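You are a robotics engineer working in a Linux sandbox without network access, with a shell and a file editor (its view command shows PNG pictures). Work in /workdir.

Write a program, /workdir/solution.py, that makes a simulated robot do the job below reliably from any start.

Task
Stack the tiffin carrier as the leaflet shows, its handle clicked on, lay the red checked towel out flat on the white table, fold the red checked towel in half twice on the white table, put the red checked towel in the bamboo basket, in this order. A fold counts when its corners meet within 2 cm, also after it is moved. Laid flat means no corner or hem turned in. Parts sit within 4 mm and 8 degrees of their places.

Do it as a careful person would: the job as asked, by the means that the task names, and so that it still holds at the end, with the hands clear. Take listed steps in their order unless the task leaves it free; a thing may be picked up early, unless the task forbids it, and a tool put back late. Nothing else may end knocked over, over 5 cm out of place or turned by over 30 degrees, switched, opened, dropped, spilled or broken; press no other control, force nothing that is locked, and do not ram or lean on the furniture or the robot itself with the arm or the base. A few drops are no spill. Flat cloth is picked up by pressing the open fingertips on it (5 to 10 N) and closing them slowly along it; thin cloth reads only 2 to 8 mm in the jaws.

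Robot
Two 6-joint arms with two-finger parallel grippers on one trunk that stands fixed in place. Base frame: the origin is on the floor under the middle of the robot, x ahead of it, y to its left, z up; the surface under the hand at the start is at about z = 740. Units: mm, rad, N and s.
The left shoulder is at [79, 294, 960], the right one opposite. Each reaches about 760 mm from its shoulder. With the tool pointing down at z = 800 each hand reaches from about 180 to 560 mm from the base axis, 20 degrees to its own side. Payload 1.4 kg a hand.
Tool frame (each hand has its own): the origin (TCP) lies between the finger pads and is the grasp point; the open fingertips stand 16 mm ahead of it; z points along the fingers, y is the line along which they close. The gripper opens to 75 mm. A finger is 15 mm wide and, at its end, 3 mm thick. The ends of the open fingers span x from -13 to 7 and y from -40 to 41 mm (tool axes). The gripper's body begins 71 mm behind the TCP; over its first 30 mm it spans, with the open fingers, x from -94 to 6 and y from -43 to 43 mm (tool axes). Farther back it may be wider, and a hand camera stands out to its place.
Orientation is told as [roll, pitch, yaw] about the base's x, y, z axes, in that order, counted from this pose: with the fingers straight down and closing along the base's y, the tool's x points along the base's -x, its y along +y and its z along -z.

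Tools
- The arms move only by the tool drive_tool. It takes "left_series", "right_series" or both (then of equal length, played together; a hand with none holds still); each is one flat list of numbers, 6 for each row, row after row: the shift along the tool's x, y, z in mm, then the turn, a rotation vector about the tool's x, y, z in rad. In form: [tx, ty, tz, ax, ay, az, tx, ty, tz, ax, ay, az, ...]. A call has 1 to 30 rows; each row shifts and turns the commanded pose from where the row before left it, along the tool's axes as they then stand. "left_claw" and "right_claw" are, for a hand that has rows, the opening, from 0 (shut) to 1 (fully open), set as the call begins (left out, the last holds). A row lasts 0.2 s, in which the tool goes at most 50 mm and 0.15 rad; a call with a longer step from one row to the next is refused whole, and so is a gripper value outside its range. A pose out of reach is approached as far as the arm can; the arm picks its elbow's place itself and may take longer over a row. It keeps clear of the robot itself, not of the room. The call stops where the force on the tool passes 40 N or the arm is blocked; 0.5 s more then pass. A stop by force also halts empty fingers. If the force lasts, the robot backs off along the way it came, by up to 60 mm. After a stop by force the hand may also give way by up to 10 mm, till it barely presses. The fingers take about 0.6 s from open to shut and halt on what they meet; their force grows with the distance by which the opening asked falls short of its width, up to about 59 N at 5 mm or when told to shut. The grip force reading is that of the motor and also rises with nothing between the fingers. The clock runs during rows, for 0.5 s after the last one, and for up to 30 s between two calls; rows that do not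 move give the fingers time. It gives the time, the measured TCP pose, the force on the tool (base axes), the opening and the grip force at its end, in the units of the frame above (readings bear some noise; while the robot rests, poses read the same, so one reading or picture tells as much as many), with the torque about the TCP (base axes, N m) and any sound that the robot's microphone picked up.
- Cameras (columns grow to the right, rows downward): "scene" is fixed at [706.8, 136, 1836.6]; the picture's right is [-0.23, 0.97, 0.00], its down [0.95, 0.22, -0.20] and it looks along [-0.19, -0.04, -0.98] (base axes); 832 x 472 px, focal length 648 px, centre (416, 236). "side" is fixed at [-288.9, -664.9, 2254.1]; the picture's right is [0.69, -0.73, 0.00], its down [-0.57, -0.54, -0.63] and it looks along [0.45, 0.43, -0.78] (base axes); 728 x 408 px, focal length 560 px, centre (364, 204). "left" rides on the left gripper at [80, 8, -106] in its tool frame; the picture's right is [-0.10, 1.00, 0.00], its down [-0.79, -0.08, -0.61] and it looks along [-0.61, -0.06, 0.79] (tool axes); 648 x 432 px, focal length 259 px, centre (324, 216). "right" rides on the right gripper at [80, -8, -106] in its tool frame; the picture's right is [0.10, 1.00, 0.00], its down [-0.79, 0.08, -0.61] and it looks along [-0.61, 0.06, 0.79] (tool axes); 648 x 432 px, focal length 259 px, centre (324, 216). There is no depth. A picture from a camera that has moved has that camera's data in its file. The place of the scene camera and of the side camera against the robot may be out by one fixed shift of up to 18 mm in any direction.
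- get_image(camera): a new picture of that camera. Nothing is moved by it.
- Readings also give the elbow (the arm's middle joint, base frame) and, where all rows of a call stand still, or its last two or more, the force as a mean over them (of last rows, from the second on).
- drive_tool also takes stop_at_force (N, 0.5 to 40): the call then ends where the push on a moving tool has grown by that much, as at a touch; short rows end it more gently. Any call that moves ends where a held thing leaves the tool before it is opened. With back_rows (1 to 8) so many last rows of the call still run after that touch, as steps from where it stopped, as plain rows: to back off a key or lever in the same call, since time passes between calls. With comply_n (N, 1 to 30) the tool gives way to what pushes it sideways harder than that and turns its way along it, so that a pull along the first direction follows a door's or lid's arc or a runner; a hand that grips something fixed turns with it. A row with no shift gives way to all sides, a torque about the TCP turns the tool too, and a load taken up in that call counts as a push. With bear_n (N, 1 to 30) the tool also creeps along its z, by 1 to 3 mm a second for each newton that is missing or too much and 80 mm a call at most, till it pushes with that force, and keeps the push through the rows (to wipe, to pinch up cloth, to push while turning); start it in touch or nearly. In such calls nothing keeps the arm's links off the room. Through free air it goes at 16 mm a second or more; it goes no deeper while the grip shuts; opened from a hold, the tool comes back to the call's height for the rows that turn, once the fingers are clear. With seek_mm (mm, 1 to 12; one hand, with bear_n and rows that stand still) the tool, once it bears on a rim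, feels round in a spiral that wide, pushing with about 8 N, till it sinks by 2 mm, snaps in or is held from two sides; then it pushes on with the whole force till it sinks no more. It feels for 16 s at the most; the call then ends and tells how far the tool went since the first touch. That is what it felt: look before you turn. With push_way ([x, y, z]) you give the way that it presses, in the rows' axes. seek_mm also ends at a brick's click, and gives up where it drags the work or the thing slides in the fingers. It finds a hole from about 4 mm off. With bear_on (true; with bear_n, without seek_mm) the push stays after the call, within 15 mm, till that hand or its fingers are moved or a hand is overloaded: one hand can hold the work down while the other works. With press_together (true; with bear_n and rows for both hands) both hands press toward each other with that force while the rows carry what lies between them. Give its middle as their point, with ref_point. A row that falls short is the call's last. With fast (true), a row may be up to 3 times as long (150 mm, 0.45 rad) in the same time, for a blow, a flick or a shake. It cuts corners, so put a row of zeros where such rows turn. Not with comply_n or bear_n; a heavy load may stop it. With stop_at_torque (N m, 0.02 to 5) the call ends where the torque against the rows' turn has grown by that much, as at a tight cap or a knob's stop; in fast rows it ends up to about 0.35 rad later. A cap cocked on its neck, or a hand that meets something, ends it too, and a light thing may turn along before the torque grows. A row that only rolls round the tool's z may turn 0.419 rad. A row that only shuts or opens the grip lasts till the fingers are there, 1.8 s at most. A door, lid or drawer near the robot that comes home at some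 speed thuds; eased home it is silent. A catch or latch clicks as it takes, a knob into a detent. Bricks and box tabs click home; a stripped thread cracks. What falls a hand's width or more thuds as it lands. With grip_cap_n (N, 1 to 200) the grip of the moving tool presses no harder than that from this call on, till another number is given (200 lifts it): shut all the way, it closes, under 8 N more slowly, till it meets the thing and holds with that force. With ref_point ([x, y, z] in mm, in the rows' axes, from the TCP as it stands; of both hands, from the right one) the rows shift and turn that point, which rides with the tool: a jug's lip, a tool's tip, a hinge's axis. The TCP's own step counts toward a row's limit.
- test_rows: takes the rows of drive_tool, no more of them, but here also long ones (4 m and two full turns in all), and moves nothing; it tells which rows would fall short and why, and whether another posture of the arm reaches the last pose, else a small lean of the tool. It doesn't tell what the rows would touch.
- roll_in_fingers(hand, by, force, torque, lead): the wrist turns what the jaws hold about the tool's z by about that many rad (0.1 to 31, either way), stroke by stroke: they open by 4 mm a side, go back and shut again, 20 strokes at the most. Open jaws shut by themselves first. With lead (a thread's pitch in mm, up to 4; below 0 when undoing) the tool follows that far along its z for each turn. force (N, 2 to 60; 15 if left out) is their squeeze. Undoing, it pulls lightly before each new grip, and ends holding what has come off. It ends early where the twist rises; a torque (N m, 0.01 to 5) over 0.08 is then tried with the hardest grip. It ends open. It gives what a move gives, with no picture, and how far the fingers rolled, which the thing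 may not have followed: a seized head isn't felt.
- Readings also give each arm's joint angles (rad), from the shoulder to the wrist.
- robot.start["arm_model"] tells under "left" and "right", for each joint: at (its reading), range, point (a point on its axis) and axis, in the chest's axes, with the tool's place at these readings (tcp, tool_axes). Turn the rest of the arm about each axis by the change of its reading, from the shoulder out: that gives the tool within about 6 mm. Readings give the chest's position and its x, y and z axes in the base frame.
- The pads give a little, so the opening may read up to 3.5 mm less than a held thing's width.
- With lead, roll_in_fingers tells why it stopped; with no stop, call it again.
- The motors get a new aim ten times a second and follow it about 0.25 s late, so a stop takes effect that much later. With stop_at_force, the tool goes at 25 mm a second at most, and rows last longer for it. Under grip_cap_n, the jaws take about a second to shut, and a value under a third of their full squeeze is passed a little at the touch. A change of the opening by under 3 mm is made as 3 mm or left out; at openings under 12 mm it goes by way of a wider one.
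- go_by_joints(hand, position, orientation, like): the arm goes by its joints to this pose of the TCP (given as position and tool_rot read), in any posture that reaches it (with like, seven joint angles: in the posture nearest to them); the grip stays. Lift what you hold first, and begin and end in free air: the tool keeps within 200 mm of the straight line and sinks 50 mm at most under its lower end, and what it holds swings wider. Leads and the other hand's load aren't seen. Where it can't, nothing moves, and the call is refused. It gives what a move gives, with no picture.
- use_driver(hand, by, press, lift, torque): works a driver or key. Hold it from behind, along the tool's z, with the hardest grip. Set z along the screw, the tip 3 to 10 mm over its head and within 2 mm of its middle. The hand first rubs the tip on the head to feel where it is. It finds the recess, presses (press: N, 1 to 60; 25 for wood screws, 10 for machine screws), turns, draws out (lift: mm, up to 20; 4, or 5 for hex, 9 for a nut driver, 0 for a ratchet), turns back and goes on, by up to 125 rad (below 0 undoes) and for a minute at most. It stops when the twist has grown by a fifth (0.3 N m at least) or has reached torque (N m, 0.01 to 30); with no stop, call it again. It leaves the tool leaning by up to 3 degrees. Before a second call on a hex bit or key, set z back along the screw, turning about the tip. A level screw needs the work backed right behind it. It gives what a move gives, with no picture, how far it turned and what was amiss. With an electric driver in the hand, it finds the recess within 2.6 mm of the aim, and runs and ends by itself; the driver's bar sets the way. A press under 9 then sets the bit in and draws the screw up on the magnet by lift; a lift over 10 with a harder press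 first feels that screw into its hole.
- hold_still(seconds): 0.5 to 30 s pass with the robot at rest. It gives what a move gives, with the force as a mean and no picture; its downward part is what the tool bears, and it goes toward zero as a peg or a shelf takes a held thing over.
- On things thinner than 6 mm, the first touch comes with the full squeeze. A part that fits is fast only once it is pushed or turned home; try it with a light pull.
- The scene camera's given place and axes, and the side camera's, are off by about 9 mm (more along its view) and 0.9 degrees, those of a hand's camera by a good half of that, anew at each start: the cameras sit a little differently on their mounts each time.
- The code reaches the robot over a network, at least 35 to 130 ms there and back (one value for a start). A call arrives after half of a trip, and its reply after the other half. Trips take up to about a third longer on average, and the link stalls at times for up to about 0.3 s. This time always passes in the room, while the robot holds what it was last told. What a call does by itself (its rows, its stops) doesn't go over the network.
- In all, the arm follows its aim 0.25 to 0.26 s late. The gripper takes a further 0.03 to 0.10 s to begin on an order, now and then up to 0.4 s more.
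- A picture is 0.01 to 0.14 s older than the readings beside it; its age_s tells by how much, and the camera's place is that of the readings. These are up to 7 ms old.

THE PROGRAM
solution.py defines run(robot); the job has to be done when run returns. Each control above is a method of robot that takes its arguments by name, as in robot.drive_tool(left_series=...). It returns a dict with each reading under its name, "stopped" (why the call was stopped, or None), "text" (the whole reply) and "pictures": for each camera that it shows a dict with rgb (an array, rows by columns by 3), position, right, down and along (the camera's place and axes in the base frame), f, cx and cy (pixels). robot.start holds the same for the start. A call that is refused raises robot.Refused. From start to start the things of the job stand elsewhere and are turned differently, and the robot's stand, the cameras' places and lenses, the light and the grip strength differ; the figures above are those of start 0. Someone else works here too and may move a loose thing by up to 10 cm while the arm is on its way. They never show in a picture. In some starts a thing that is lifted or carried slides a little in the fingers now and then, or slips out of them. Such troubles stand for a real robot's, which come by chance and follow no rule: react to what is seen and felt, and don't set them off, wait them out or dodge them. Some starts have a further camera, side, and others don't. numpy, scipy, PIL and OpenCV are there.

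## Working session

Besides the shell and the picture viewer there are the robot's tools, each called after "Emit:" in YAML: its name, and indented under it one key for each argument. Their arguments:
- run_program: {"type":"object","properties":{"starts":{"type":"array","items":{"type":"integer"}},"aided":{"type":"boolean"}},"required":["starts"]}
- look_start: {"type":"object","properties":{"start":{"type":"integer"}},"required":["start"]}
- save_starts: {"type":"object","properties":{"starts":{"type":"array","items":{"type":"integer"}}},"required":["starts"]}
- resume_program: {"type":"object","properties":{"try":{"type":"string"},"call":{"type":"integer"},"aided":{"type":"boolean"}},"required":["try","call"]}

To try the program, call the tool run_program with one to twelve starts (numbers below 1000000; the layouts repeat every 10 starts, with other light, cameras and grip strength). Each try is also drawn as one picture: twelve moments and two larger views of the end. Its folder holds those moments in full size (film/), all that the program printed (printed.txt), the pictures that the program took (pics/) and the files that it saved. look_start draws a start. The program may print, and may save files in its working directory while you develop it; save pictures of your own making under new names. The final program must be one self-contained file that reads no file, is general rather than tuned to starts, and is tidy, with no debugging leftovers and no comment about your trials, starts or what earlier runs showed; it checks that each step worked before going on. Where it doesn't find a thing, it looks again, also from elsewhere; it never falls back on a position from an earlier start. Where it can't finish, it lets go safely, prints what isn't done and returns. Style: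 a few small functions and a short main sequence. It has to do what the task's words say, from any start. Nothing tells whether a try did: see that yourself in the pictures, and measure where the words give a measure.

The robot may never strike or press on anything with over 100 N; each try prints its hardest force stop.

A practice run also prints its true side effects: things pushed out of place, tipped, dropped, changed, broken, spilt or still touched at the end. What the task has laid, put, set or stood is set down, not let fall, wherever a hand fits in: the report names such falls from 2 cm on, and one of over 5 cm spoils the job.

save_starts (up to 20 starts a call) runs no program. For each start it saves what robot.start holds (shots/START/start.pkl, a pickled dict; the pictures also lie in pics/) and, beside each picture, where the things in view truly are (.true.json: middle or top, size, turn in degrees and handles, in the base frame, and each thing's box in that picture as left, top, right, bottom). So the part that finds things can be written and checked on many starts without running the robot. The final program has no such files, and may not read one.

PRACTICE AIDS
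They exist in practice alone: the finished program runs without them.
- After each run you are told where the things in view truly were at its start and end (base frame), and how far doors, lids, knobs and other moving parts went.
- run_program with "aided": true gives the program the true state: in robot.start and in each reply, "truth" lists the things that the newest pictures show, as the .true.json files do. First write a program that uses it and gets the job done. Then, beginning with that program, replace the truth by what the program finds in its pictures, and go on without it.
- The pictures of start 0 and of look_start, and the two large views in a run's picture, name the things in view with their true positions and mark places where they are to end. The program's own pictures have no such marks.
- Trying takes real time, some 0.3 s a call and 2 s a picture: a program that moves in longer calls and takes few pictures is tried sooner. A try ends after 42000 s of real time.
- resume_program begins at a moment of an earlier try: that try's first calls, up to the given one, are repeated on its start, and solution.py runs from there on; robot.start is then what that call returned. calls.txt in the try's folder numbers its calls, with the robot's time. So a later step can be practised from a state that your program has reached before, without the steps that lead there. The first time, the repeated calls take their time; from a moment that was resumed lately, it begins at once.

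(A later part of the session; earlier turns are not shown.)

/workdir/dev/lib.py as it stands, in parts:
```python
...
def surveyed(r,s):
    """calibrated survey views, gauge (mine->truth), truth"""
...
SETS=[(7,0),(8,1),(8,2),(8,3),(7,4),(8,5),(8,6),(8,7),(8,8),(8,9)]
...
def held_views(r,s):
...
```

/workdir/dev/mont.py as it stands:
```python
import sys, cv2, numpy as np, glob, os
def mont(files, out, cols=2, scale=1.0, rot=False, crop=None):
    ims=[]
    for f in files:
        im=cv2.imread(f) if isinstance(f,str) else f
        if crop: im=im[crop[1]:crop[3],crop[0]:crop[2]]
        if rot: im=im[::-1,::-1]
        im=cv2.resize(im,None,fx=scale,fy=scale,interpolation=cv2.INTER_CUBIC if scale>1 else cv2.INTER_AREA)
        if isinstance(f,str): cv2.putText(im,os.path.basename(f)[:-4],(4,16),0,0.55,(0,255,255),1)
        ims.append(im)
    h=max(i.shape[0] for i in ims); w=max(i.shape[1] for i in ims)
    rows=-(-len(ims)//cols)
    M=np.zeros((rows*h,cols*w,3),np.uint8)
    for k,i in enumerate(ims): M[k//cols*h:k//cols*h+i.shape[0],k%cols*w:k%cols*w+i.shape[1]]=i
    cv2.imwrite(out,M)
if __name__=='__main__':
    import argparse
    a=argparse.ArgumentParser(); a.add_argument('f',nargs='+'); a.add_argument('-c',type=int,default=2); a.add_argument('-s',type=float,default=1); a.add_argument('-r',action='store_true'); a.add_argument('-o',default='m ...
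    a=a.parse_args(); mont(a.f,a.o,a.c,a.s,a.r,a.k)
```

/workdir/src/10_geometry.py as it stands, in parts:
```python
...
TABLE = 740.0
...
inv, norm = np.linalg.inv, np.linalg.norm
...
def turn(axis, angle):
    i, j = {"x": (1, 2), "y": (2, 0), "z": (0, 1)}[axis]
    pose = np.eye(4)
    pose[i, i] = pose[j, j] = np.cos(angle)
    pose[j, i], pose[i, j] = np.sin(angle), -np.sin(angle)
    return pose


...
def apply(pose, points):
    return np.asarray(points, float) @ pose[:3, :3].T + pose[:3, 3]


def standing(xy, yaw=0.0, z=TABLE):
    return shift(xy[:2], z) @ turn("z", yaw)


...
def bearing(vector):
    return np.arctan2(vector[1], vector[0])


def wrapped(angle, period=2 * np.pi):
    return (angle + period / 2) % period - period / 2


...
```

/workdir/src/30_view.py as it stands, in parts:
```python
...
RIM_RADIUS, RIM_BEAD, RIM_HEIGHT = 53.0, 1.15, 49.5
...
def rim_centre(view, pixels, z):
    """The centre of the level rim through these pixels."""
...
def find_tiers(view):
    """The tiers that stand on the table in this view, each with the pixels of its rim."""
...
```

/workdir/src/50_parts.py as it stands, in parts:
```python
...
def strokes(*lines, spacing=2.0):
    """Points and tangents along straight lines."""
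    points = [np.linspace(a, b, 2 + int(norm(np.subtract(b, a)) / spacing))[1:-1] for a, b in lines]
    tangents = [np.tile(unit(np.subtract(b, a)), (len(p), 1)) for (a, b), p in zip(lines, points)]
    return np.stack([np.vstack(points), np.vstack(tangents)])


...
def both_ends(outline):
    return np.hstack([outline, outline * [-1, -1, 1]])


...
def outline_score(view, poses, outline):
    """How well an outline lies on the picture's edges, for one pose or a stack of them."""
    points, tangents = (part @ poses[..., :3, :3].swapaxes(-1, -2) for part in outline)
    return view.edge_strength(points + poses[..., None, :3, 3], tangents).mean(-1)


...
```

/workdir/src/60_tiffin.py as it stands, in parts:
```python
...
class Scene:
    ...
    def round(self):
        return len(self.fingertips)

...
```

View /workdir/my/a.png

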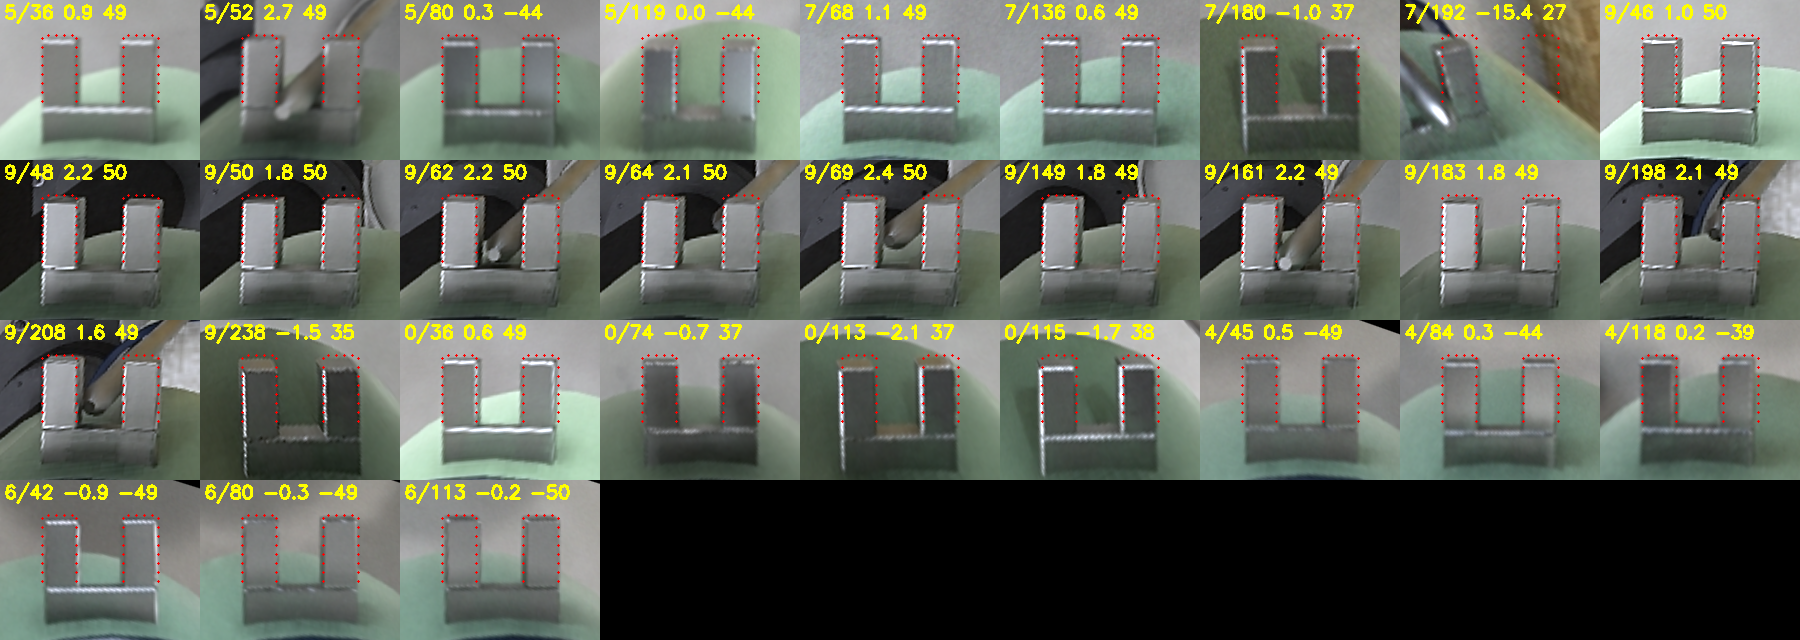

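```bash
cd /workdir/dev && cat > t17.py <<'E'
from lib import *
H=[(s,)+h for r,s in ((9,5),(9,7),(9,9),(7,0),(7,4),(8,6)) for h in held_views(r,s) if 'tier' in h[0] and (s,h[1].n)!=(7,192)]
for z in (36,37,38,39,40):
  for w in ((4.7,11.6),(4.6,11.2)):
    LG=both_ends(strokes(*[((58 if abs(y)<6 else 53, y, z), (73, y, z)) for y in (-w[1], -w[0], w[0], w[1])]))
    E=[]
    for s,name,v,prev,g,G in H:
        p=v.tool@inv(g); P=np.array([p@turn('z',a) for a in np.arange(-.08,.08,.004)])
        p=P[gaussian_filter1d(outline_score(v,P,LG),2).argmax()]
        E.append((s,g[1,3],np.degrees(wrapped(bearing((G@p)[:2,0])-np.radians(v.truth[name]['yaw']),np.pi))))
    E=np.array(E); print(z,w,E[:,2].std().round(2),[E[(E[:,1]>a)&(E[:,1]<b),2].mean().round(2) for a,b in ((-60,-46),(-46,0),(0,46),(46,60))],[E[E[:,0]==s,2].mean().round(1) for s in (5,7,9,0,4,6)])
for s,name,v,prev,g,G in H:
    if s in (9,0): p=G@v.tool@inv(g); print(s,v.n,v.angles[5].round(1),np.degrees(wrapped(bearing(p[:2,0])-np.radians(v.truth[name]['yaw']),np.pi)).round(1),(apply(p,[0,0,26])-v.truth[name]['centre']).round(1),end='; ')
E
python3 t17.py | sed 's/np.float64//g'; grep 'cal left' ../runs/009_start9/log.txt
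```

```text
36 (4.7, 11.6) 1.86 [(-0.86), (1.04), (-2.1), (2.24)] [(1.5), (0.8), (1.8), (-0.4), (0.7), (-1.1)]
36 (4.6, 11.2) 1.83 [(-0.86), (1.07), (-1.98), (2.28)] [(1.6), (0.9), (1.9), (-0.3), (0.7), (-1.1)]
37 (4.7, 11.6) 1.59 [(-0.69), (0.75), (-1.7), (1.93)] [(1.3), (0.7), (1.7), (-0.3), (0.5), (-0.9)]
37 (4.6, 11.2) 1.63 [(-0.71), (0.81), (-1.76), (2.0)] [(1.3), (0.7), (1.7), (-0.3), (0.5), (-0.9)]
38 (4.7, 11.6) 1.31 [(-0.49), (0.61), (-1.35), (1.59)] [(1.0), (0.5), (1.4), (-0.3), (0.5), (-0.6)]
38 (4.6, 11.2) 1.37 [(-0.52), (0.63), (-1.46), (1.67)] [(1.1), (0.5), (1.5), (-0.3), (0.5), (-0.7)]
39 (4.7, 11.6) 1.04 [(-0.26), (0.37), (-1.0), (1.26)] [(0.8), (0.4), (1.2), (-0.2), (0.3), (-0.4)]
39 (4.6, 11.2) 1.1 [(-0.32), (0.4), (-1.08), (1.34)] [(0.8), (0.4), (1.3), (-0.2), (0.4), (-0.5)]
40 (4.7, 11.6) 0.82 [(-0.12), (0.15), (-0.69), (0.95)] [(0.5), (0.2), (1.0), (-0.1), (0.2), (-0.2)]
40 (4.6, 11.2) 0.87 [(-0.15), (0.2), (-0.74), (1.02)] [(0.5), (0.2), (1.1), (-0.1), (0.2), (-0.3)]
9 46 1.2 1.0 [1.2 0.4 0.2]; 9 48 -1.2 2.2 [ 0.4 -0.9 -2.4]; 9 50 -1.4 1.8 [ 0.3 -1.6 -1.9]; 9 62 -1.4 2.2 [ 1.3 -2.  -2.6]; 9 64 -1.4 2.1 [ 0.5 -1.6 -1.5]; 9 69 -1.3 2.4 [ 2.  -2.4 -1.8]; 9 145 1.4 0.8 [0.8 0.8 0.7]; 9 147 -1.2 1.2 [ 1.2 -1.1 -1.8]; 9 149 -1.4 1.8 [ 1.  -2.2 -1.5]; 9 161 -1.4 2.2 [ 1.3 -2.1 -2.3]; 9 183 -0.8 1.8 [ 1.2 -2.9 -1.9]; 9 185 -1.2 1.0 [ 1.2 -2.1 -2.3]; 9 187 -1.4 1.4 [-0.1 -2.5 -2.1]; 9 196 -1.4 1.2 [ 1.4 -2.1 -2.2]; 9 198 -1.4 2.1 [ 0.7 -2.5 -1.9]; 9 208 -1.4 1.6 [ 1.8 -3.2 -2. ]; 9 238 -0.9 -1.5 [ 0.5 -3.4 -0.3]; 9 240 -0.8 -0.7 [-0.2 -3.2 -2.6]; 9 242 -1.1 -1.0 [ 0.6 -3.9 -1.3]; 9 251 -1.1 -0.8 [-0.1 -5.1 -2.3]; 0 36 1.2 0.6 [ 0.7  3.  -0.6]; 0 38 -0.9 1.1 [-1.3 -2.4 -2.3]; 0 41 -1.1 0.7 [-0.8 -3.1 -2.1]; 0 53 -1.1 1.4 [ 0.5 -2.1 -2.6]; 0 74 -1.9 -0.7 [-1.3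 -0.5 -0.7]; 0 76 -0.4 -0.4 [-1.2 -0.1 -1.9]; 0 78 -0.8 -0.0 [-0.6 -0.5 -0.6]; 0 93 -0.8 -0.2 [ 0.4  0.2 -0.7]; 0 113 -0.9 -2.1 [-0.5 -2.3  0.7]; 0 115 -0.5 -1.7 [-0.6 -1.4 -1.5]; 0 117 -0.8 -1.1 [-0.4 -0.9 -1.3]; 0 131 -0.8 -0.8 [-0.6 -2.  -0.7];    cal left [-0.1,-0.0,0.1,-1.7,0.4,2.3] [2.7,-1.5,-0.9] [-1.9,1.7,-3.5] 7.0s 3132223
   cal left [-0.1,-0.0,0.1,-1.6,0.4,2.3] [2.7,-1.5,-0.9] [-1.6,1.7,-3.5] 2.8s 3132223
   cal left [-0.0,0.2,0.2,-2.0,0.2,2.3] [2.6,-1.6,-1.0] [-2.6,1.6,-2.2] 4.8s 3132223333132233
   cal left [-0.0,0.2,0.2,-2.0,0.2,2.3] [2.7,-1.6,-1.0] [-2.5,1.6,-2.1] 1.9s 3132223333132233
   cal left [-0.0,0.4,0.2,-2.1,0.3,2.2] [2.8,-1.6,-1.5] [-2.8,1.6,-1.5] 4.9s 313222333313223322111100000000000
   cal left [-0.0,0.4,0.2,-2.1,0.3,2.2] [2.8,-1.6,-1.5] [-2.8,1.6,-1.5] 2.6s 313222333313223322111100000000000
```

```bash
cd /workdir/dev && cat > t18.py <<'E'
from lib import *
# lug height/width from table-standing views (all survey views, truth yaw)
S=[]
for r,s in SETS[:8]:
    V,G,T=surveyed(r,s)
    for v in V:
        v.tiers=find_tiers(v)
        for k in v.tiers:
            c=rim_centre(v,v.tiers[k],TABLE+RIM_HEIGHT); S.append((v,standing(c,np.radians(T[k]['yaw'])-bearing(G[:2,0]))))
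for z in (36,38,39,40,41,42,43,44):
    print(z,[np.mean([outline_score(v,p,both_ends(strokes(*[((58, y, z), (72, y, z)) for y in (-w[1], -w[0], w[0], w[1])]))) for v,p in S]).round(3) for w in ((4.7,11.6),(4.5,11),(4,11),(5,11))])
E
python3 t18.py | sed 's/np.float64//g'; sed -i 's/for z in (36,37,38,39,40)/for z in (41,42,43)/; s/((4.7,11.6),(4.6,11.2))/((4.7,11.6),(4.5,11.0))/; $d' t17.py; sed -i '$d' t17.py; python3 t17.py | sed 's/np.float64//g'
```

```text
36 [(0.146), (0.153), (0.147), (0.159)]
38 [(0.192), (0.195), (0.192), (0.198)]
39 [(0.226), (0.228), (0.235), (0.22)]
40 [(0.259), (0.26), (0.269), (0.249)]
41 [(0.28), (0.28), (0.283), (0.275)]
42 [(0.291), (0.295), (0.292), (0.291)]
43 [(0.276), (0.285), (0.281), (0.281)]
44 [(0.242), (0.251), (0.249), (0.25)]
41 (4.7, 11.6) 0.64 [(0.08), (-0.0), (-0.4), (0.59)] [(0.3), (-0.1), (0.8), (-0.1), (0.1), (-0.0)]
41 (4.5, 11.0) 0.68 [(0.01), (0.02), (-0.46), (0.69)] [(0.3), (0.0), (0.9), (-0.1), (0.2), (-0.1)]
42 (4.7, 11.6) 0.54 [(0.28), (-0.18), (-0.05), (0.22)] [(0.2), (-0.3), (0.5), (-0.0), (-0.0), (0.2)]
42 (4.5, 11.0) 0.54 [(0.17), (-0.18), (-0.13), (0.38)] [(0.1), (-0.1), (0.6), (-0.0), (0.1), (0.1)]
43 (4.7, 11.6) 0.59 [(0.38), (-0.36), (0.25), (-0.14)] [(-0.1), (-0.5), (0.3), (0.0), (-0.1), (0.3)]
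43 (4.5, 11.0) 0.52 [(0.35), (-0.38), (0.21), (0.1)] [(-0.1), (-0.2), (0.4), (0.1), (-0.0), (0.3)]
```

```bash
cd /workdir && wc -l src/*.py dev/*.py && cat dev/build.sh
```

```text
    88 src/10_geometry.py
    97 src/20_model.py
   242 src/30_view.py
   168 src/40_arm.py
   285 src/50_parts.py
   329 src/60_tiffin.py
    39 src/90_main.py
    37 dev/base0.py
    82 dev/base1.py
    61 dev/cal1.py
    72 dev/cal2.py
    39 dev/cal3.py
    29 dev/cal4.py
    58 dev/debug.py
    28 dev/e1.py
    32 dev/e2.py
    25 dev/e3.py
    54 dev/lib.py
    19 dev/mont.py
     8 dev/show.py
    22 dev/t1.py
    12 dev/t10.py
    27 dev/t11.py
     8 dev/t12.py
    21 dev/t13.py
    19 dev/t14.py
    16 dev/t15.py
    13 dev/t16.py
    11 dev/t17.py
    11 dev/t18.py
    30 dev/t2.py
    51 dev/t3.py
    18 dev/t4.py
    33 dev/t5.py
    10 dev/t6.py
    13 dev/t7.py
    24 dev/t8.py
    14 dev/t9.py
  2145 total
#!/bin/bash
# build.sh [extra dev files placed before debug.py]
cd /workdir; cat src/*.py "$@" dev/debug.py > solution.py; python3 -m py_compile solution.py; rm -rf __pycache__
```

```bash
cd /workdir && cat src/00*.py src/10_geometry.py src/20_model.py src/30_view.py
```

```text
"""Stack the tiffin carrier, then spread the towel, fold it twice and put it in the basket.

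Lengths are in mm, angles in rad. A pose is a 4 x 4 matrix in the base frame.
"""
import collections
import itertools

import cv2
import numpy as np
from scipy.ndimage import gaussian_filter1d
from scipy.optimize import least_squares, minimize
from scipy.spatial.transform import Rotation

TABLE = 740.0
UP = np.array([0.0, 0.0, 1.0])
DOWN = np.diag([-1.0, 1.0, -1.0, 1.0])      # the tool pointing down and closing along y
inv, norm = np.linalg.inv, np.linalg.norm


class Trouble(Exception):
    """A step did not work."""


# ---------------------------------------------------------------- geometry

def shift(*offset):
    pose = np.eye(4)
    pose[:3, 3] = np.hstack(offset)
    return pose


def turn(axis, angle):
    i, j = {"x": (1, 2), "y": (2, 0), "z": (0, 1)}[axis]
    pose = np.eye(4)
    pose[i, i] = pose[j, j] = np.cos(angle)
    pose[j, i], pose[i, j] = np.sin(angle), -np.sin(angle)
    return pose


def step_pose(step):
    """The pose that a shift and a rotation vector lead to."""
    pose = shift(step[:3])
    pose[:3, :3] = cv2.Rodrigues(np.array(step[3:], float))[0]
    return pose


def step_between(start, end):
    change = inv(start) @ end
    return np.r_[change[:3, 3], Rotation.from_matrix(change[:3, :3]).as_rotvec()]


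def apply(pose, points):
    return np.asarray(points, float) @ pose[:3, :3].T + pose[:3, 3]


def standing(xy, yaw=0.0, z=TABLE):
    return shift(xy[:2], z) @ turn("z", yaw)


def raised(pose, height):
    return shift(0, 0, height) @ pose


def bearing(vector):
    return np.arctan2(vector[1], vector[0])


def wrapped(angle, period=2 * np.pi):
    return (angle + period / 2) % period - period / 2


def unit(vectors):
    return vectors / (norm(vectors, axis=-1, keepdims=True) + 1e-9)


def circle(count):
    angles = np.arange(count) * 2 * np.pi / count
    return np.c_[np.cos(angles), np.sin(angles), np.zeros(count)]


def grid(xs, ys, z):
    return np.stack(np.meshgrid(xs, ys, [z], indexing="ij"), -1)[:, :, 0]


def disk(size):
    return cv2.getStructuringElement(cv2.MORPH_ELLIPSE, (size, size))


# ---------------------------------------------------------------- the arms' build

UPPER_ARM, FOREARM, FOREARM_BEND = 264.0, 252.24, 0.2402
JOINT_LOW = np.array([-2.58, -1.53, 0.40, -1.535, -1.535, -2.059])
JOINT_HIGH = np.array([2.58, 2.059, 3.054, 1.535, 1.535, 2.059])
TIP = np.array([5.0, 0.0, 16.0])            # the fingertips, in the tool frame

# What separates the true pose from the reading: six joint offsets, the sag of joints 2 to 5 (rad per
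# N m), and the misplacements of camera and shoulder. Typical values, and how far they may be off.
FAULTS = np.r_[np.zeros(6), 0.0007, 0.0007, 0.008, 0.005, np.zeros(6), 0, 0, 0, 0, -0.019, 0]
FAULT_SPREAD = np.r_[0.008, 0.008, 0.008, 0.04, 0.04, 0.04, 0.0002, 0.0002, 0.002, 0.002,
                     3.5, 3.5, 3.5, 0.008, 0.008, 0.008, 10, 4, 7, 0.005, 0.005, 0.003]
PLAY = np.array([0.0014, 0.0002, 0, 0, 0.0004, 0.0005])


class Linkage:
    """The kinematics of one arm, with its faults as far as they are known."""

    def __init__(self, name):
        self.name = name
        self.side = 1 if name == "left" else -1
        self.base = np.array([60.0, 300.0 * self.side, 960.0])
        self.mount = shift(79.7, 7.4 * self.side, -106.2) @ turn("z", np.pi / 2 + 0.098 * self.side) @ turn("x", -0.6585)
        self.faults = FAULTS.copy()
        self.held, self.hold = None, np.eye(4)      # the part in the hand, and the tool's pose in its axes

    def links(self, q):
        """The frames after each joint, and last the tool's."""
        first = shift(self.base) @ turn("z", q[0])
        second = first @ shift(20, 0, 0) @ turn("y", q[1])
        third = second @ shift(0, 0, UPPER_ARM) @ turn("y", q[2] - FOREARM_BEND)
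        fourth = third @ shift(0, 0, FOREARM) @ turn("y", q[3] + FOREARM_BEND - np.pi)
        fifth = fourth @ shift(0, 0, -74) @ turn("x", q[4])
        sixth = fifth @ turn("z", q[5])
        return np.array([first, second, third, fourth, fifth, sixth, sixth @ DOWN @ shift(44, 0, 166.3)])

    def joints(self, pose):
        """The joint angles for a tool pose; an elbow angle below its range means out of reach."""
        wrist = apply(pose, [-44, 0, -166.3]) - self.base
        swing = bearing(wrist)
        m = turn("z", -swing) @ pose @ DOWN
        pitch, roll, spin = np.arctan2(m[0, 2], m[2, 2]), -np.arcsin(np.clip(m[1, 2], -1, 1)), np.arctan2(m[1, 0], m[1, 1])
        out, up = norm(wrist[:2]) + 74 * np.sin(pitch) - 20, wrist[2] + 74 * np.cos(pitch)
        bend = np.arccos(np.clip((out ** 2 + up ** 2 - UPPER_ARM ** 2 - FOREARM ** 2) / (2 * UPPER_ARM * FOREARM), -1, 1))
        shoulder = np.arctan2(out, up) - np.arctan2(FOREARM * np.sin(bend), UPPER_ARM + FOREARM * np.cos(bend))
        elbow = bend + FOREARM_BEND
        return np.array([swing, shoulder, elbow, np.pi + pitch - shoulder - elbow, roll, spin])

    def weight_torques(self, q):
        frames = self.links(q)
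        at = frames[:, :3, 3]
        centres = np.array([*(at[1:4] + at[2:5]) / 2, at[4] - 60 * frames[4, :3, 2], (frames[6] @ inv(self.hold))[:3, 3]])
        weights = np.outer([12.8, 10.8, 7.8, 7.8, self.held.weight if self.held else 0], -UP)
        axes = [frames[0, :3, 1]] * 3 + [frames[3, :3, 0]]
        return np.array([np.cross(centres[j:] - at[j + 1], weights[j:]).sum(0) @ axes[j] for j in range(4)]) / 1000

    @staticmethod
    def joint_errors(torques, faults):
        loaded_play = np.array([0, 0, 0.002, 0.003]) * np.tanh(torques / 0.05)
        return faults[:6] + np.r_[0, faults[6:10] * torques + loaded_play, 0]

    def shoulder_error(self, faults):
        return shift(self.base) @ step_pose(faults[16:]) @ shift(-self.base)

    def true_pose(self, q, torques, faults):
        return self.shoulder_error(faults) @ self.links(q + self.joint_errors(torques, faults))[-1]

    def motor_angles(self, pose):
        """What the motors must read for the tool to be truly at this pose."""
        q = self.joints(inv(self.shoulder_error(self.faults)) @ pose)
        return q - self.joint_errors(self.weight_torques(q), self.faults)

    def leeway(self, pose):
        """How far the joints stay from their ends at this pose; below 0 it is out of reach."""
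        q = self.joints(inv(self.shoulder_error(self.faults)) @ pose) - self.faults[:6]
        return min((q - JOINT_LOW).min(), (JOINT_HIGH - q).min())

    def leaning(self, point, lean=0.0, spin=0.0, roll=0.0):
        """The tool at a point, its fingers leaning away from the shoulder."""
        away = bearing(np.asarray(point) - self.base)
        return shift(point) @ turn("z", away) @ turn("y", -lean) @ turn("x", roll) @ turn("z", spin) @ DOWN

    def easy(self, point, spin=0.0, roll=0.0, least=0.0):
        """The most upright pose at a point that the arm reaches in comfort."""
        for lean in np.arange(least, 1.5, 0.05):
            pose = self.leaning(point, lean, spin, roll)
            if self.leeway(pose) > 0.1 and self.joints(pose)[2] > 0.75:
                return pose
        raise Trouble(f"a place is out of the {self.name} hand's reach")

    def eased(self, pose):
        """A pose, tipped away from the shoulder by the little that may be needed to reach it."""
        pivot = shift(pose[:3, 3]) @ turn("z", bearing(pose[:3, 3] - self.base))
        tipped = (pivot @ turn("y", -lean) @ inv(pivot) @ pose for lean in np.arange(0, 0.25, 0.04))
        return next((option for option in tipped if self.leeway(option) > 0.08), pose)


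# ---------------------------------------------------------------- pictures

class View:
    """A picture from a hand's camera, placed by the arm's present calibration."""

    def __init__(self, arm, picture, opening, play):
        self.arm, self.opening = arm, opening
        self.focal, self.middle = picture["f"], np.array([picture["cx"], picture["cy"]]) - 0.5
        read = shift(picture["position"])
        read[:3, :3] = np.c_[picture["right"], picture["down"], picture["along"]]
        self.angles = arm.joints(read @ inv(arm.mount)) + play
        self.torques = arm.weight_torques(self.angles + arm.faults[:6])
        self.place(arm.faults)
        self.rgb = np.asarray(picture["rgb"], np.float32)
        self.clear = self.beside_gripper()
        self.rgb = self.rgb / self.table_colour()
        self.shade = np.log(self.rgb[..., :2].mean(2) + 0.06)
        soft = cv2.GaussianBlur(self.shade, (0, 0), 0.7)
        self.slope = np.dstack([cv2.Sobel(soft, -1, 1, 0), cv2.Sobel(soft, -1, 0, 1)]) / 8 * self.clear[..., None]

    def place(self, faults):
        self.tool = self.arm.true_pose(self.angles, self.torques, faults)
        self.camera = self.tool @ self.arm.mount @ step_pose(faults[10:16])
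        self.eye = self.camera[:3, 3]

    def pixels(self, points):
        local = (points - self.eye) @ self.camera[:3, :3]
        return self.middle + self.focal * local[..., :2] / np.maximum(local[..., 2:], 1.0)

    def rays(self, pixels):
        slopes = (np.asarray(pixels, float) - self.middle) / self.focal
        return slopes @ self.camera[:3, :2].T + self.camera[:3, 2]

    def on_level(self, pixels, z):
        rays = self.rays(pixels)
        return self.eye + rays * (z - self.eye[2]) / np.minimum(rays[..., 2:], -1e-3)

    def sample(self, layer, points):
        """A layer of the picture at points in space; 0 where they are out of view."""
        where = np.clip(self.pixels(points), -9, 9999).astype(np.float32)
        count = where.size // 2
        values = cv2.remap(layer, np.resize(where, (count // 256 + 1, 256, 2)), None, cv2.INTER_LINEAR)
        return values.reshape(-1, *layer.shape[2:])[:count].reshape(where.shape[:-1] + layer.shape[2:])

    def sees(self, points):
        return self.sample(self.clear, points) > 0.99

    def beside_gripper(self):
        """1 where the gripper does not cover the picture."""
        finger = np.array([[7, 0, 16], [7, 2, 16], [-13, 0, 2], [-13, 3, 2], [8, 16, -38],
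                           [10, 0, -62], [10, 23, -62], [-60, 0, -72], [-60, 23, -72]])
        finger = finger + [0, self.opening / 2, 0]
        rack = list(itertools.product((8, -90), (-23, 23), (-59, -150)))
        rail = list(itertools.product((0, -90), (-48, 48), (-66, -150)))
        covered = np.zeros(self.rgb.shape[:2], np.uint8)
        for part in (finger, finger * [1, -1, 1], rack, rail):
            cv2.fillConvexPoly(covered, cv2.convexHull(self.pixels(apply(self.tool, part)).astype(np.int32)), 1)
        return 1 - cv2.dilate(covered, disk(9)).astype(np.float32)

    def blank(self, points):
        """Disregard the part of the picture that a held thing with these outer points covers."""
        cv2.fillConvexPoly(self.clear, cv2.convexHull(self.pixels(points).astype(np.int32)), 0)
        self.slope *= self.clear[..., None]

    def table_colour(self):
        points = grid(np.arange(340, 720, 6), np.arange(-600, 700, 6), TABLE)
        colours = self.sample(self.rgb, points)[self.sees(points)]
        if len(colours) < 200:
            colours = self.rgb[self.clear > 0][::20]
        colours = colours[colours.sum(1) >= np.percentile(colours.sum(1), 30)] + 1
        tints = np.log(colours[:, [0, 2]] / colours[:, [1]])
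        tint = np.median(tints, 0)
        for width in (0.1, 0.05, 0.03):
            weights = np.exp(-((tints - tint) ** 2).sum(1) / (2 * width ** 2)) + 1e-9
            tint = weights @ tints / weights.sum()
        return (weights @ colours / weights.sum()).astype(np.float32)

    def blobs(self, weights):
        """The outlines, where the gripper does not hide them, of the patches whose weighted colour exceeds 1."""
        mask = (cv2.GaussianBlur(self.rgb @ np.float32(weights), (0, 0), 0.7) > 1) & (self.clear > 0)
        free = cv2.erode(self.clear, disk(5), borderValue=0) > 0
        contours = cv2.findContours(mask.astype(np.uint8), cv2.RETR_EXTERNAL, cv2.CHAIN_APPROX_NONE)[0]
        outlines = [c[:, 0][free[c[:, 0, 1], c[:, 0, 0]]] for c in contours if len(c) > 30]
        return [outline.astype(float) for outline in outlines if len(outline) > 30]

    def edge_strength(self, points, tangents):
        """From 0 to 1, how clearly an edge runs along each tangent."""
        along = unit(self.pixels(points + tangents) - self.pixels(points))
        slope = self.sample(self.slope, points)
        across = abs(slope[..., 0] * along[..., 1] - slope[..., 1] * along[..., 0])
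        excess = np.maximum(across - 1.5 * abs((slope * along).sum(-1)), 0)
        return excess / (excess + 0.04)


def fingertip_pixels(views):
    """Where the open fingertips stand in the picture: the peaks of what is dark in every view."""
    view = views[0]
    shade = np.percentile([v.rgb.mean(2) for v in views], 70, axis=0)
    found = []
    for side in (-1, 1):
        tip = np.array([5.2, side * (view.opening / 2 + 2), 16])
        column, row = view.pixels(apply(view.tool, tip)).astype(int) - 30
        patch = shade[row:row + 90, column:column + 61]
        dark = patch < (np.percentile(patch, 8) + np.median(patch[:30])) / 2
        _, labels, stats, _ = cv2.connectedComponentsWithStats(dark.astype(np.uint8))
        rows, columns = np.nonzero(labels == 1 + stats[1:, cv2.CC_STAT_AREA].argmax())
        if rows.min() > 0:
            found.append((tip, np.array([column + columns[rows < rows.min() + 3].mean(), row + rows.min() - 0.5])))
    return found


# ---------------------------------------------------------------- tier rims, and calibration by them

RIM_RADIUS, RIM_BEAD, RIM_HEIGHT = 53.0, 1.15, 49.5
TIERS = ("rice tier", "rendang tier", "green bean tier")


def rim_edge(view, rim, radii, count):
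    """For each spoke and radius, how much a dark blue bead seems to end there."""
    spokes = circle(count)[:, None]
    inner, outer = (rim[..., None, None, :3, 3] + ((radii + d)[:, None] * spokes) @ rim[..., None, :3, :3].swapaxes(-1, -2)
                    for d in (-2.0, 2.0))
    colour = view.sample(view.rgb, inner)
    blue = (colour[..., 2] - colour[..., :2].max(-1)) / (colour.mean(-1) + 0.1)
    rise = view.sample(view.shade, outer) - view.sample(view.shade, inner)
    return np.clip(rise / 0.5, 0, 1) * np.clip(0.4 + 6 * blue, 0, 1) * view.sees(inner) * view.sees(outer)


def trace_rim(view, rim, slack=6.0):
    """Pixels on the outer edge of a rim that lies near the given pose."""
    radii, spokes = np.arange(40, 70, 0.25), circle(90)
    edge = cv2.GaussianBlur(rim_edge(view, rim, radii, 90).astype(np.float32), (9, 1), 0)
    x, y = spokes[:, :2].T
    waves = np.c_[np.ones(90), x, y, x * x - y * y, 2 * x * y]
    fit = np.full(90, RIM_RADIUS + RIM_BEAD)
    for width in (slack, 3.0, 2.0):
        best = (edge * np.exp(-0.5 * ((radii - fit[:, None]) / width) ** 2)).argmax(1)
        good = edge[np.arange(90), best] > 0.25
        if good.sum() < 20:
            return np.zeros((0, 2))
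        fit = waves @ least_squares(lambda w: np.r_[(waves @ w - radii[best])[good], w[3:] / 2],
                                    [fit.mean(), 0, 0, 0, 0], loss="cauchy").x
    light = np.exp(view.sample(view.shade, apply(rim, spokes[:, None] * radii[:, None])))
    slope = np.maximum(np.gradient(light, axis=1), 0) ** 2 * (abs(radii - fit[:, None]) < 2.5) + 1e-12
    exact = slope @ radii / slope.sum(1)
    good &= abs(radii[best] - fit) < 1.5
    return view.pixels(apply(rim, spokes * exact[:, None]))[good]


def rim_misfit(view, pixels, centre, normal=UP):
    """By how many pixels the sight lines miss grazing the bead of a rim."""
    rays = unit(view.rays(pixels))
    distance = (centre - view.eye) @ normal / (rays @ normal)
    spokes = unit(view.eye + distance[:, None] * rays - centre)
    outward = unit(np.cross(rays, np.cross(normal, spokes)))
    return (((view.eye - centre - RIM_RADIUS * spokes) * outward).sum(1) - RIM_BEAD) * view.focal / distance


def rim_centre(view, pixels, z):
    """The centre of the level rim through these pixels."""
    points = view.on_level(pixels, z)
    centre = np.r_[np.linalg.lstsq(np.c_[2 * points[:, :2], np.ones(len(points))], (points[:, :2] ** 2).sum(1), rcond=None)[0][:2], z]
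    misfit = rim_misfit(view, pixels, centre)
    change = np.array([rim_misfit(view, pixels, centre + d) - misfit for d in np.eye(3)[:2]]).T
    return centre - np.r_[np.linalg.lstsq(change, misfit, rcond=None)[0], 0]


def filling(view, centre):
    """Which tier has its rim here, by the colour of the food; None if it is no tier."""
    points = centre + (circle(24)[:, None] * np.arange(6, 34, 3)[:, None]).reshape(-1, 3) - 10 * UP
    colours = view.sample(view.rgb, points)[view.sees(points)]
    if len(colours) < 60:
        return None
    red, green, blue = np.median(colours, 0)
    if red > 1.25 * green and red < 0.85:
        return "rendang tier"
    if green > 1.6 * blue and green > 1.05 * red:
        return "green bean tier"
    if green > 0.55 and max(red, green, blue) < 1.12 * min(red, green, blue):
        return "rice tier"
    return None


def find_tiers(view):
    """The tiers that stand on the table in this view, each with the pixels of its rim."""
    points = grid(np.arange(200, 760, 2.0), np.arange(-320, 560, 2.0), TABLE + RIM_HEIGHT)
    colour, shade = view.sample(view.rgb, points), view.sample(view.shade, points)
    seen = cv2.erode(view.sees(points).astype(np.uint8), disk(5))
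    blue = (colour[..., 2] - colour[..., :2].max(-1)) / (colour.mean(-1) + 0.1)
    bead = np.clip((cv2.dilate(shade, disk(5)) - shade) / 0.5, 0, 1) * np.clip(8 * blue, 0, 1) * seen
    bead = cv2.dilate(bead.astype(np.float32), disk(3))
    reach = 2 * np.hypot(*np.mgrid[-30:31, -30:31])
    rings = [(abs(reach - radius) < 1).astype(np.float32) for radius in range(47, 58, 2)]
    votes = np.max([cv2.filter2D(bead, -1, ring / ring.sum()) for ring in rings], 0)
    found = {}
    for _ in range(5):
        _, best, _, (column, row) = cv2.minMaxLoc(votes)
        cv2.circle(votes, (column, row), 35, 0, -1)
        name = filling(view, points[row, column])
        if best > 0.25 and name and name not in found:
            pixels = trace_rim(view, shift(points[row, column]))
            if len(pixels) >= 40:
                found[name] = pixels
    return found


def calibrate(arms, sightings, fingertips):
    """Fit the arms' faults so that each rim has its true size and one place in all pictures.

    A sighting is a view with, for each rim in it, a name, its height and its pixels.
    """
    def misfits(values):
        faults = dict(zip(arms, FAULTS + FAULT_SPREAD * values.reshape(len(arms), -1)))
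        result, centres = [values], {}
        for view, rims in sightings:
            view.place(faults.get(view.arm, view.arm.faults))
            for name, height, pixels in rims:
                centre = rim_centre(view, pixels, height)
                result.append(softened(rim_misfit(view, pixels, centre)[:, None], 0.6) * 0.7)
                centres.setdefault(name, []).append(centre[:2])
        for places in centres.values():
            gaps = np.array([a - b for a, b in itertools.combinations(places, 2)]).reshape(-1, 2)
            result.append(softened(gaps, tolerance) * 2 / np.sqrt(len(places)))
        for view, tips in fingertips:
            view.place(faults.get(view.arm, view.arm.faults))
            result += [softened(np.array([view.pixels(apply(view.tool, tip)) - pixel]), 3.0) for tip, pixel in tips]
        return np.concatenate(result)

    values = np.concatenate([(arm.faults - FAULTS) / FAULT_SPREAD for arm in arms])
    for tolerance in (2.0,) if values.any() else (20.0, 2.0):
        values = least_squares(misfits, values, ftol=1e-3, max_nfev=12).x
    for arm, scaled in zip(arms, values.reshape(len(arms), -1)):
        arm.faults = FAULTS + FAULT_SPREAD * scaled
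    misfits(values)


def softened(vectors, scale):
    """Residuals shortened so that outliers count for little."""
    size = norm(vectors, axis=1, keepdims=True) / scale + 1e-6
    return (vectors * np.sqrt(np.log1p(size ** 2)) / size).ravel()

cat: 'src/00*.py': No such file or directory
```

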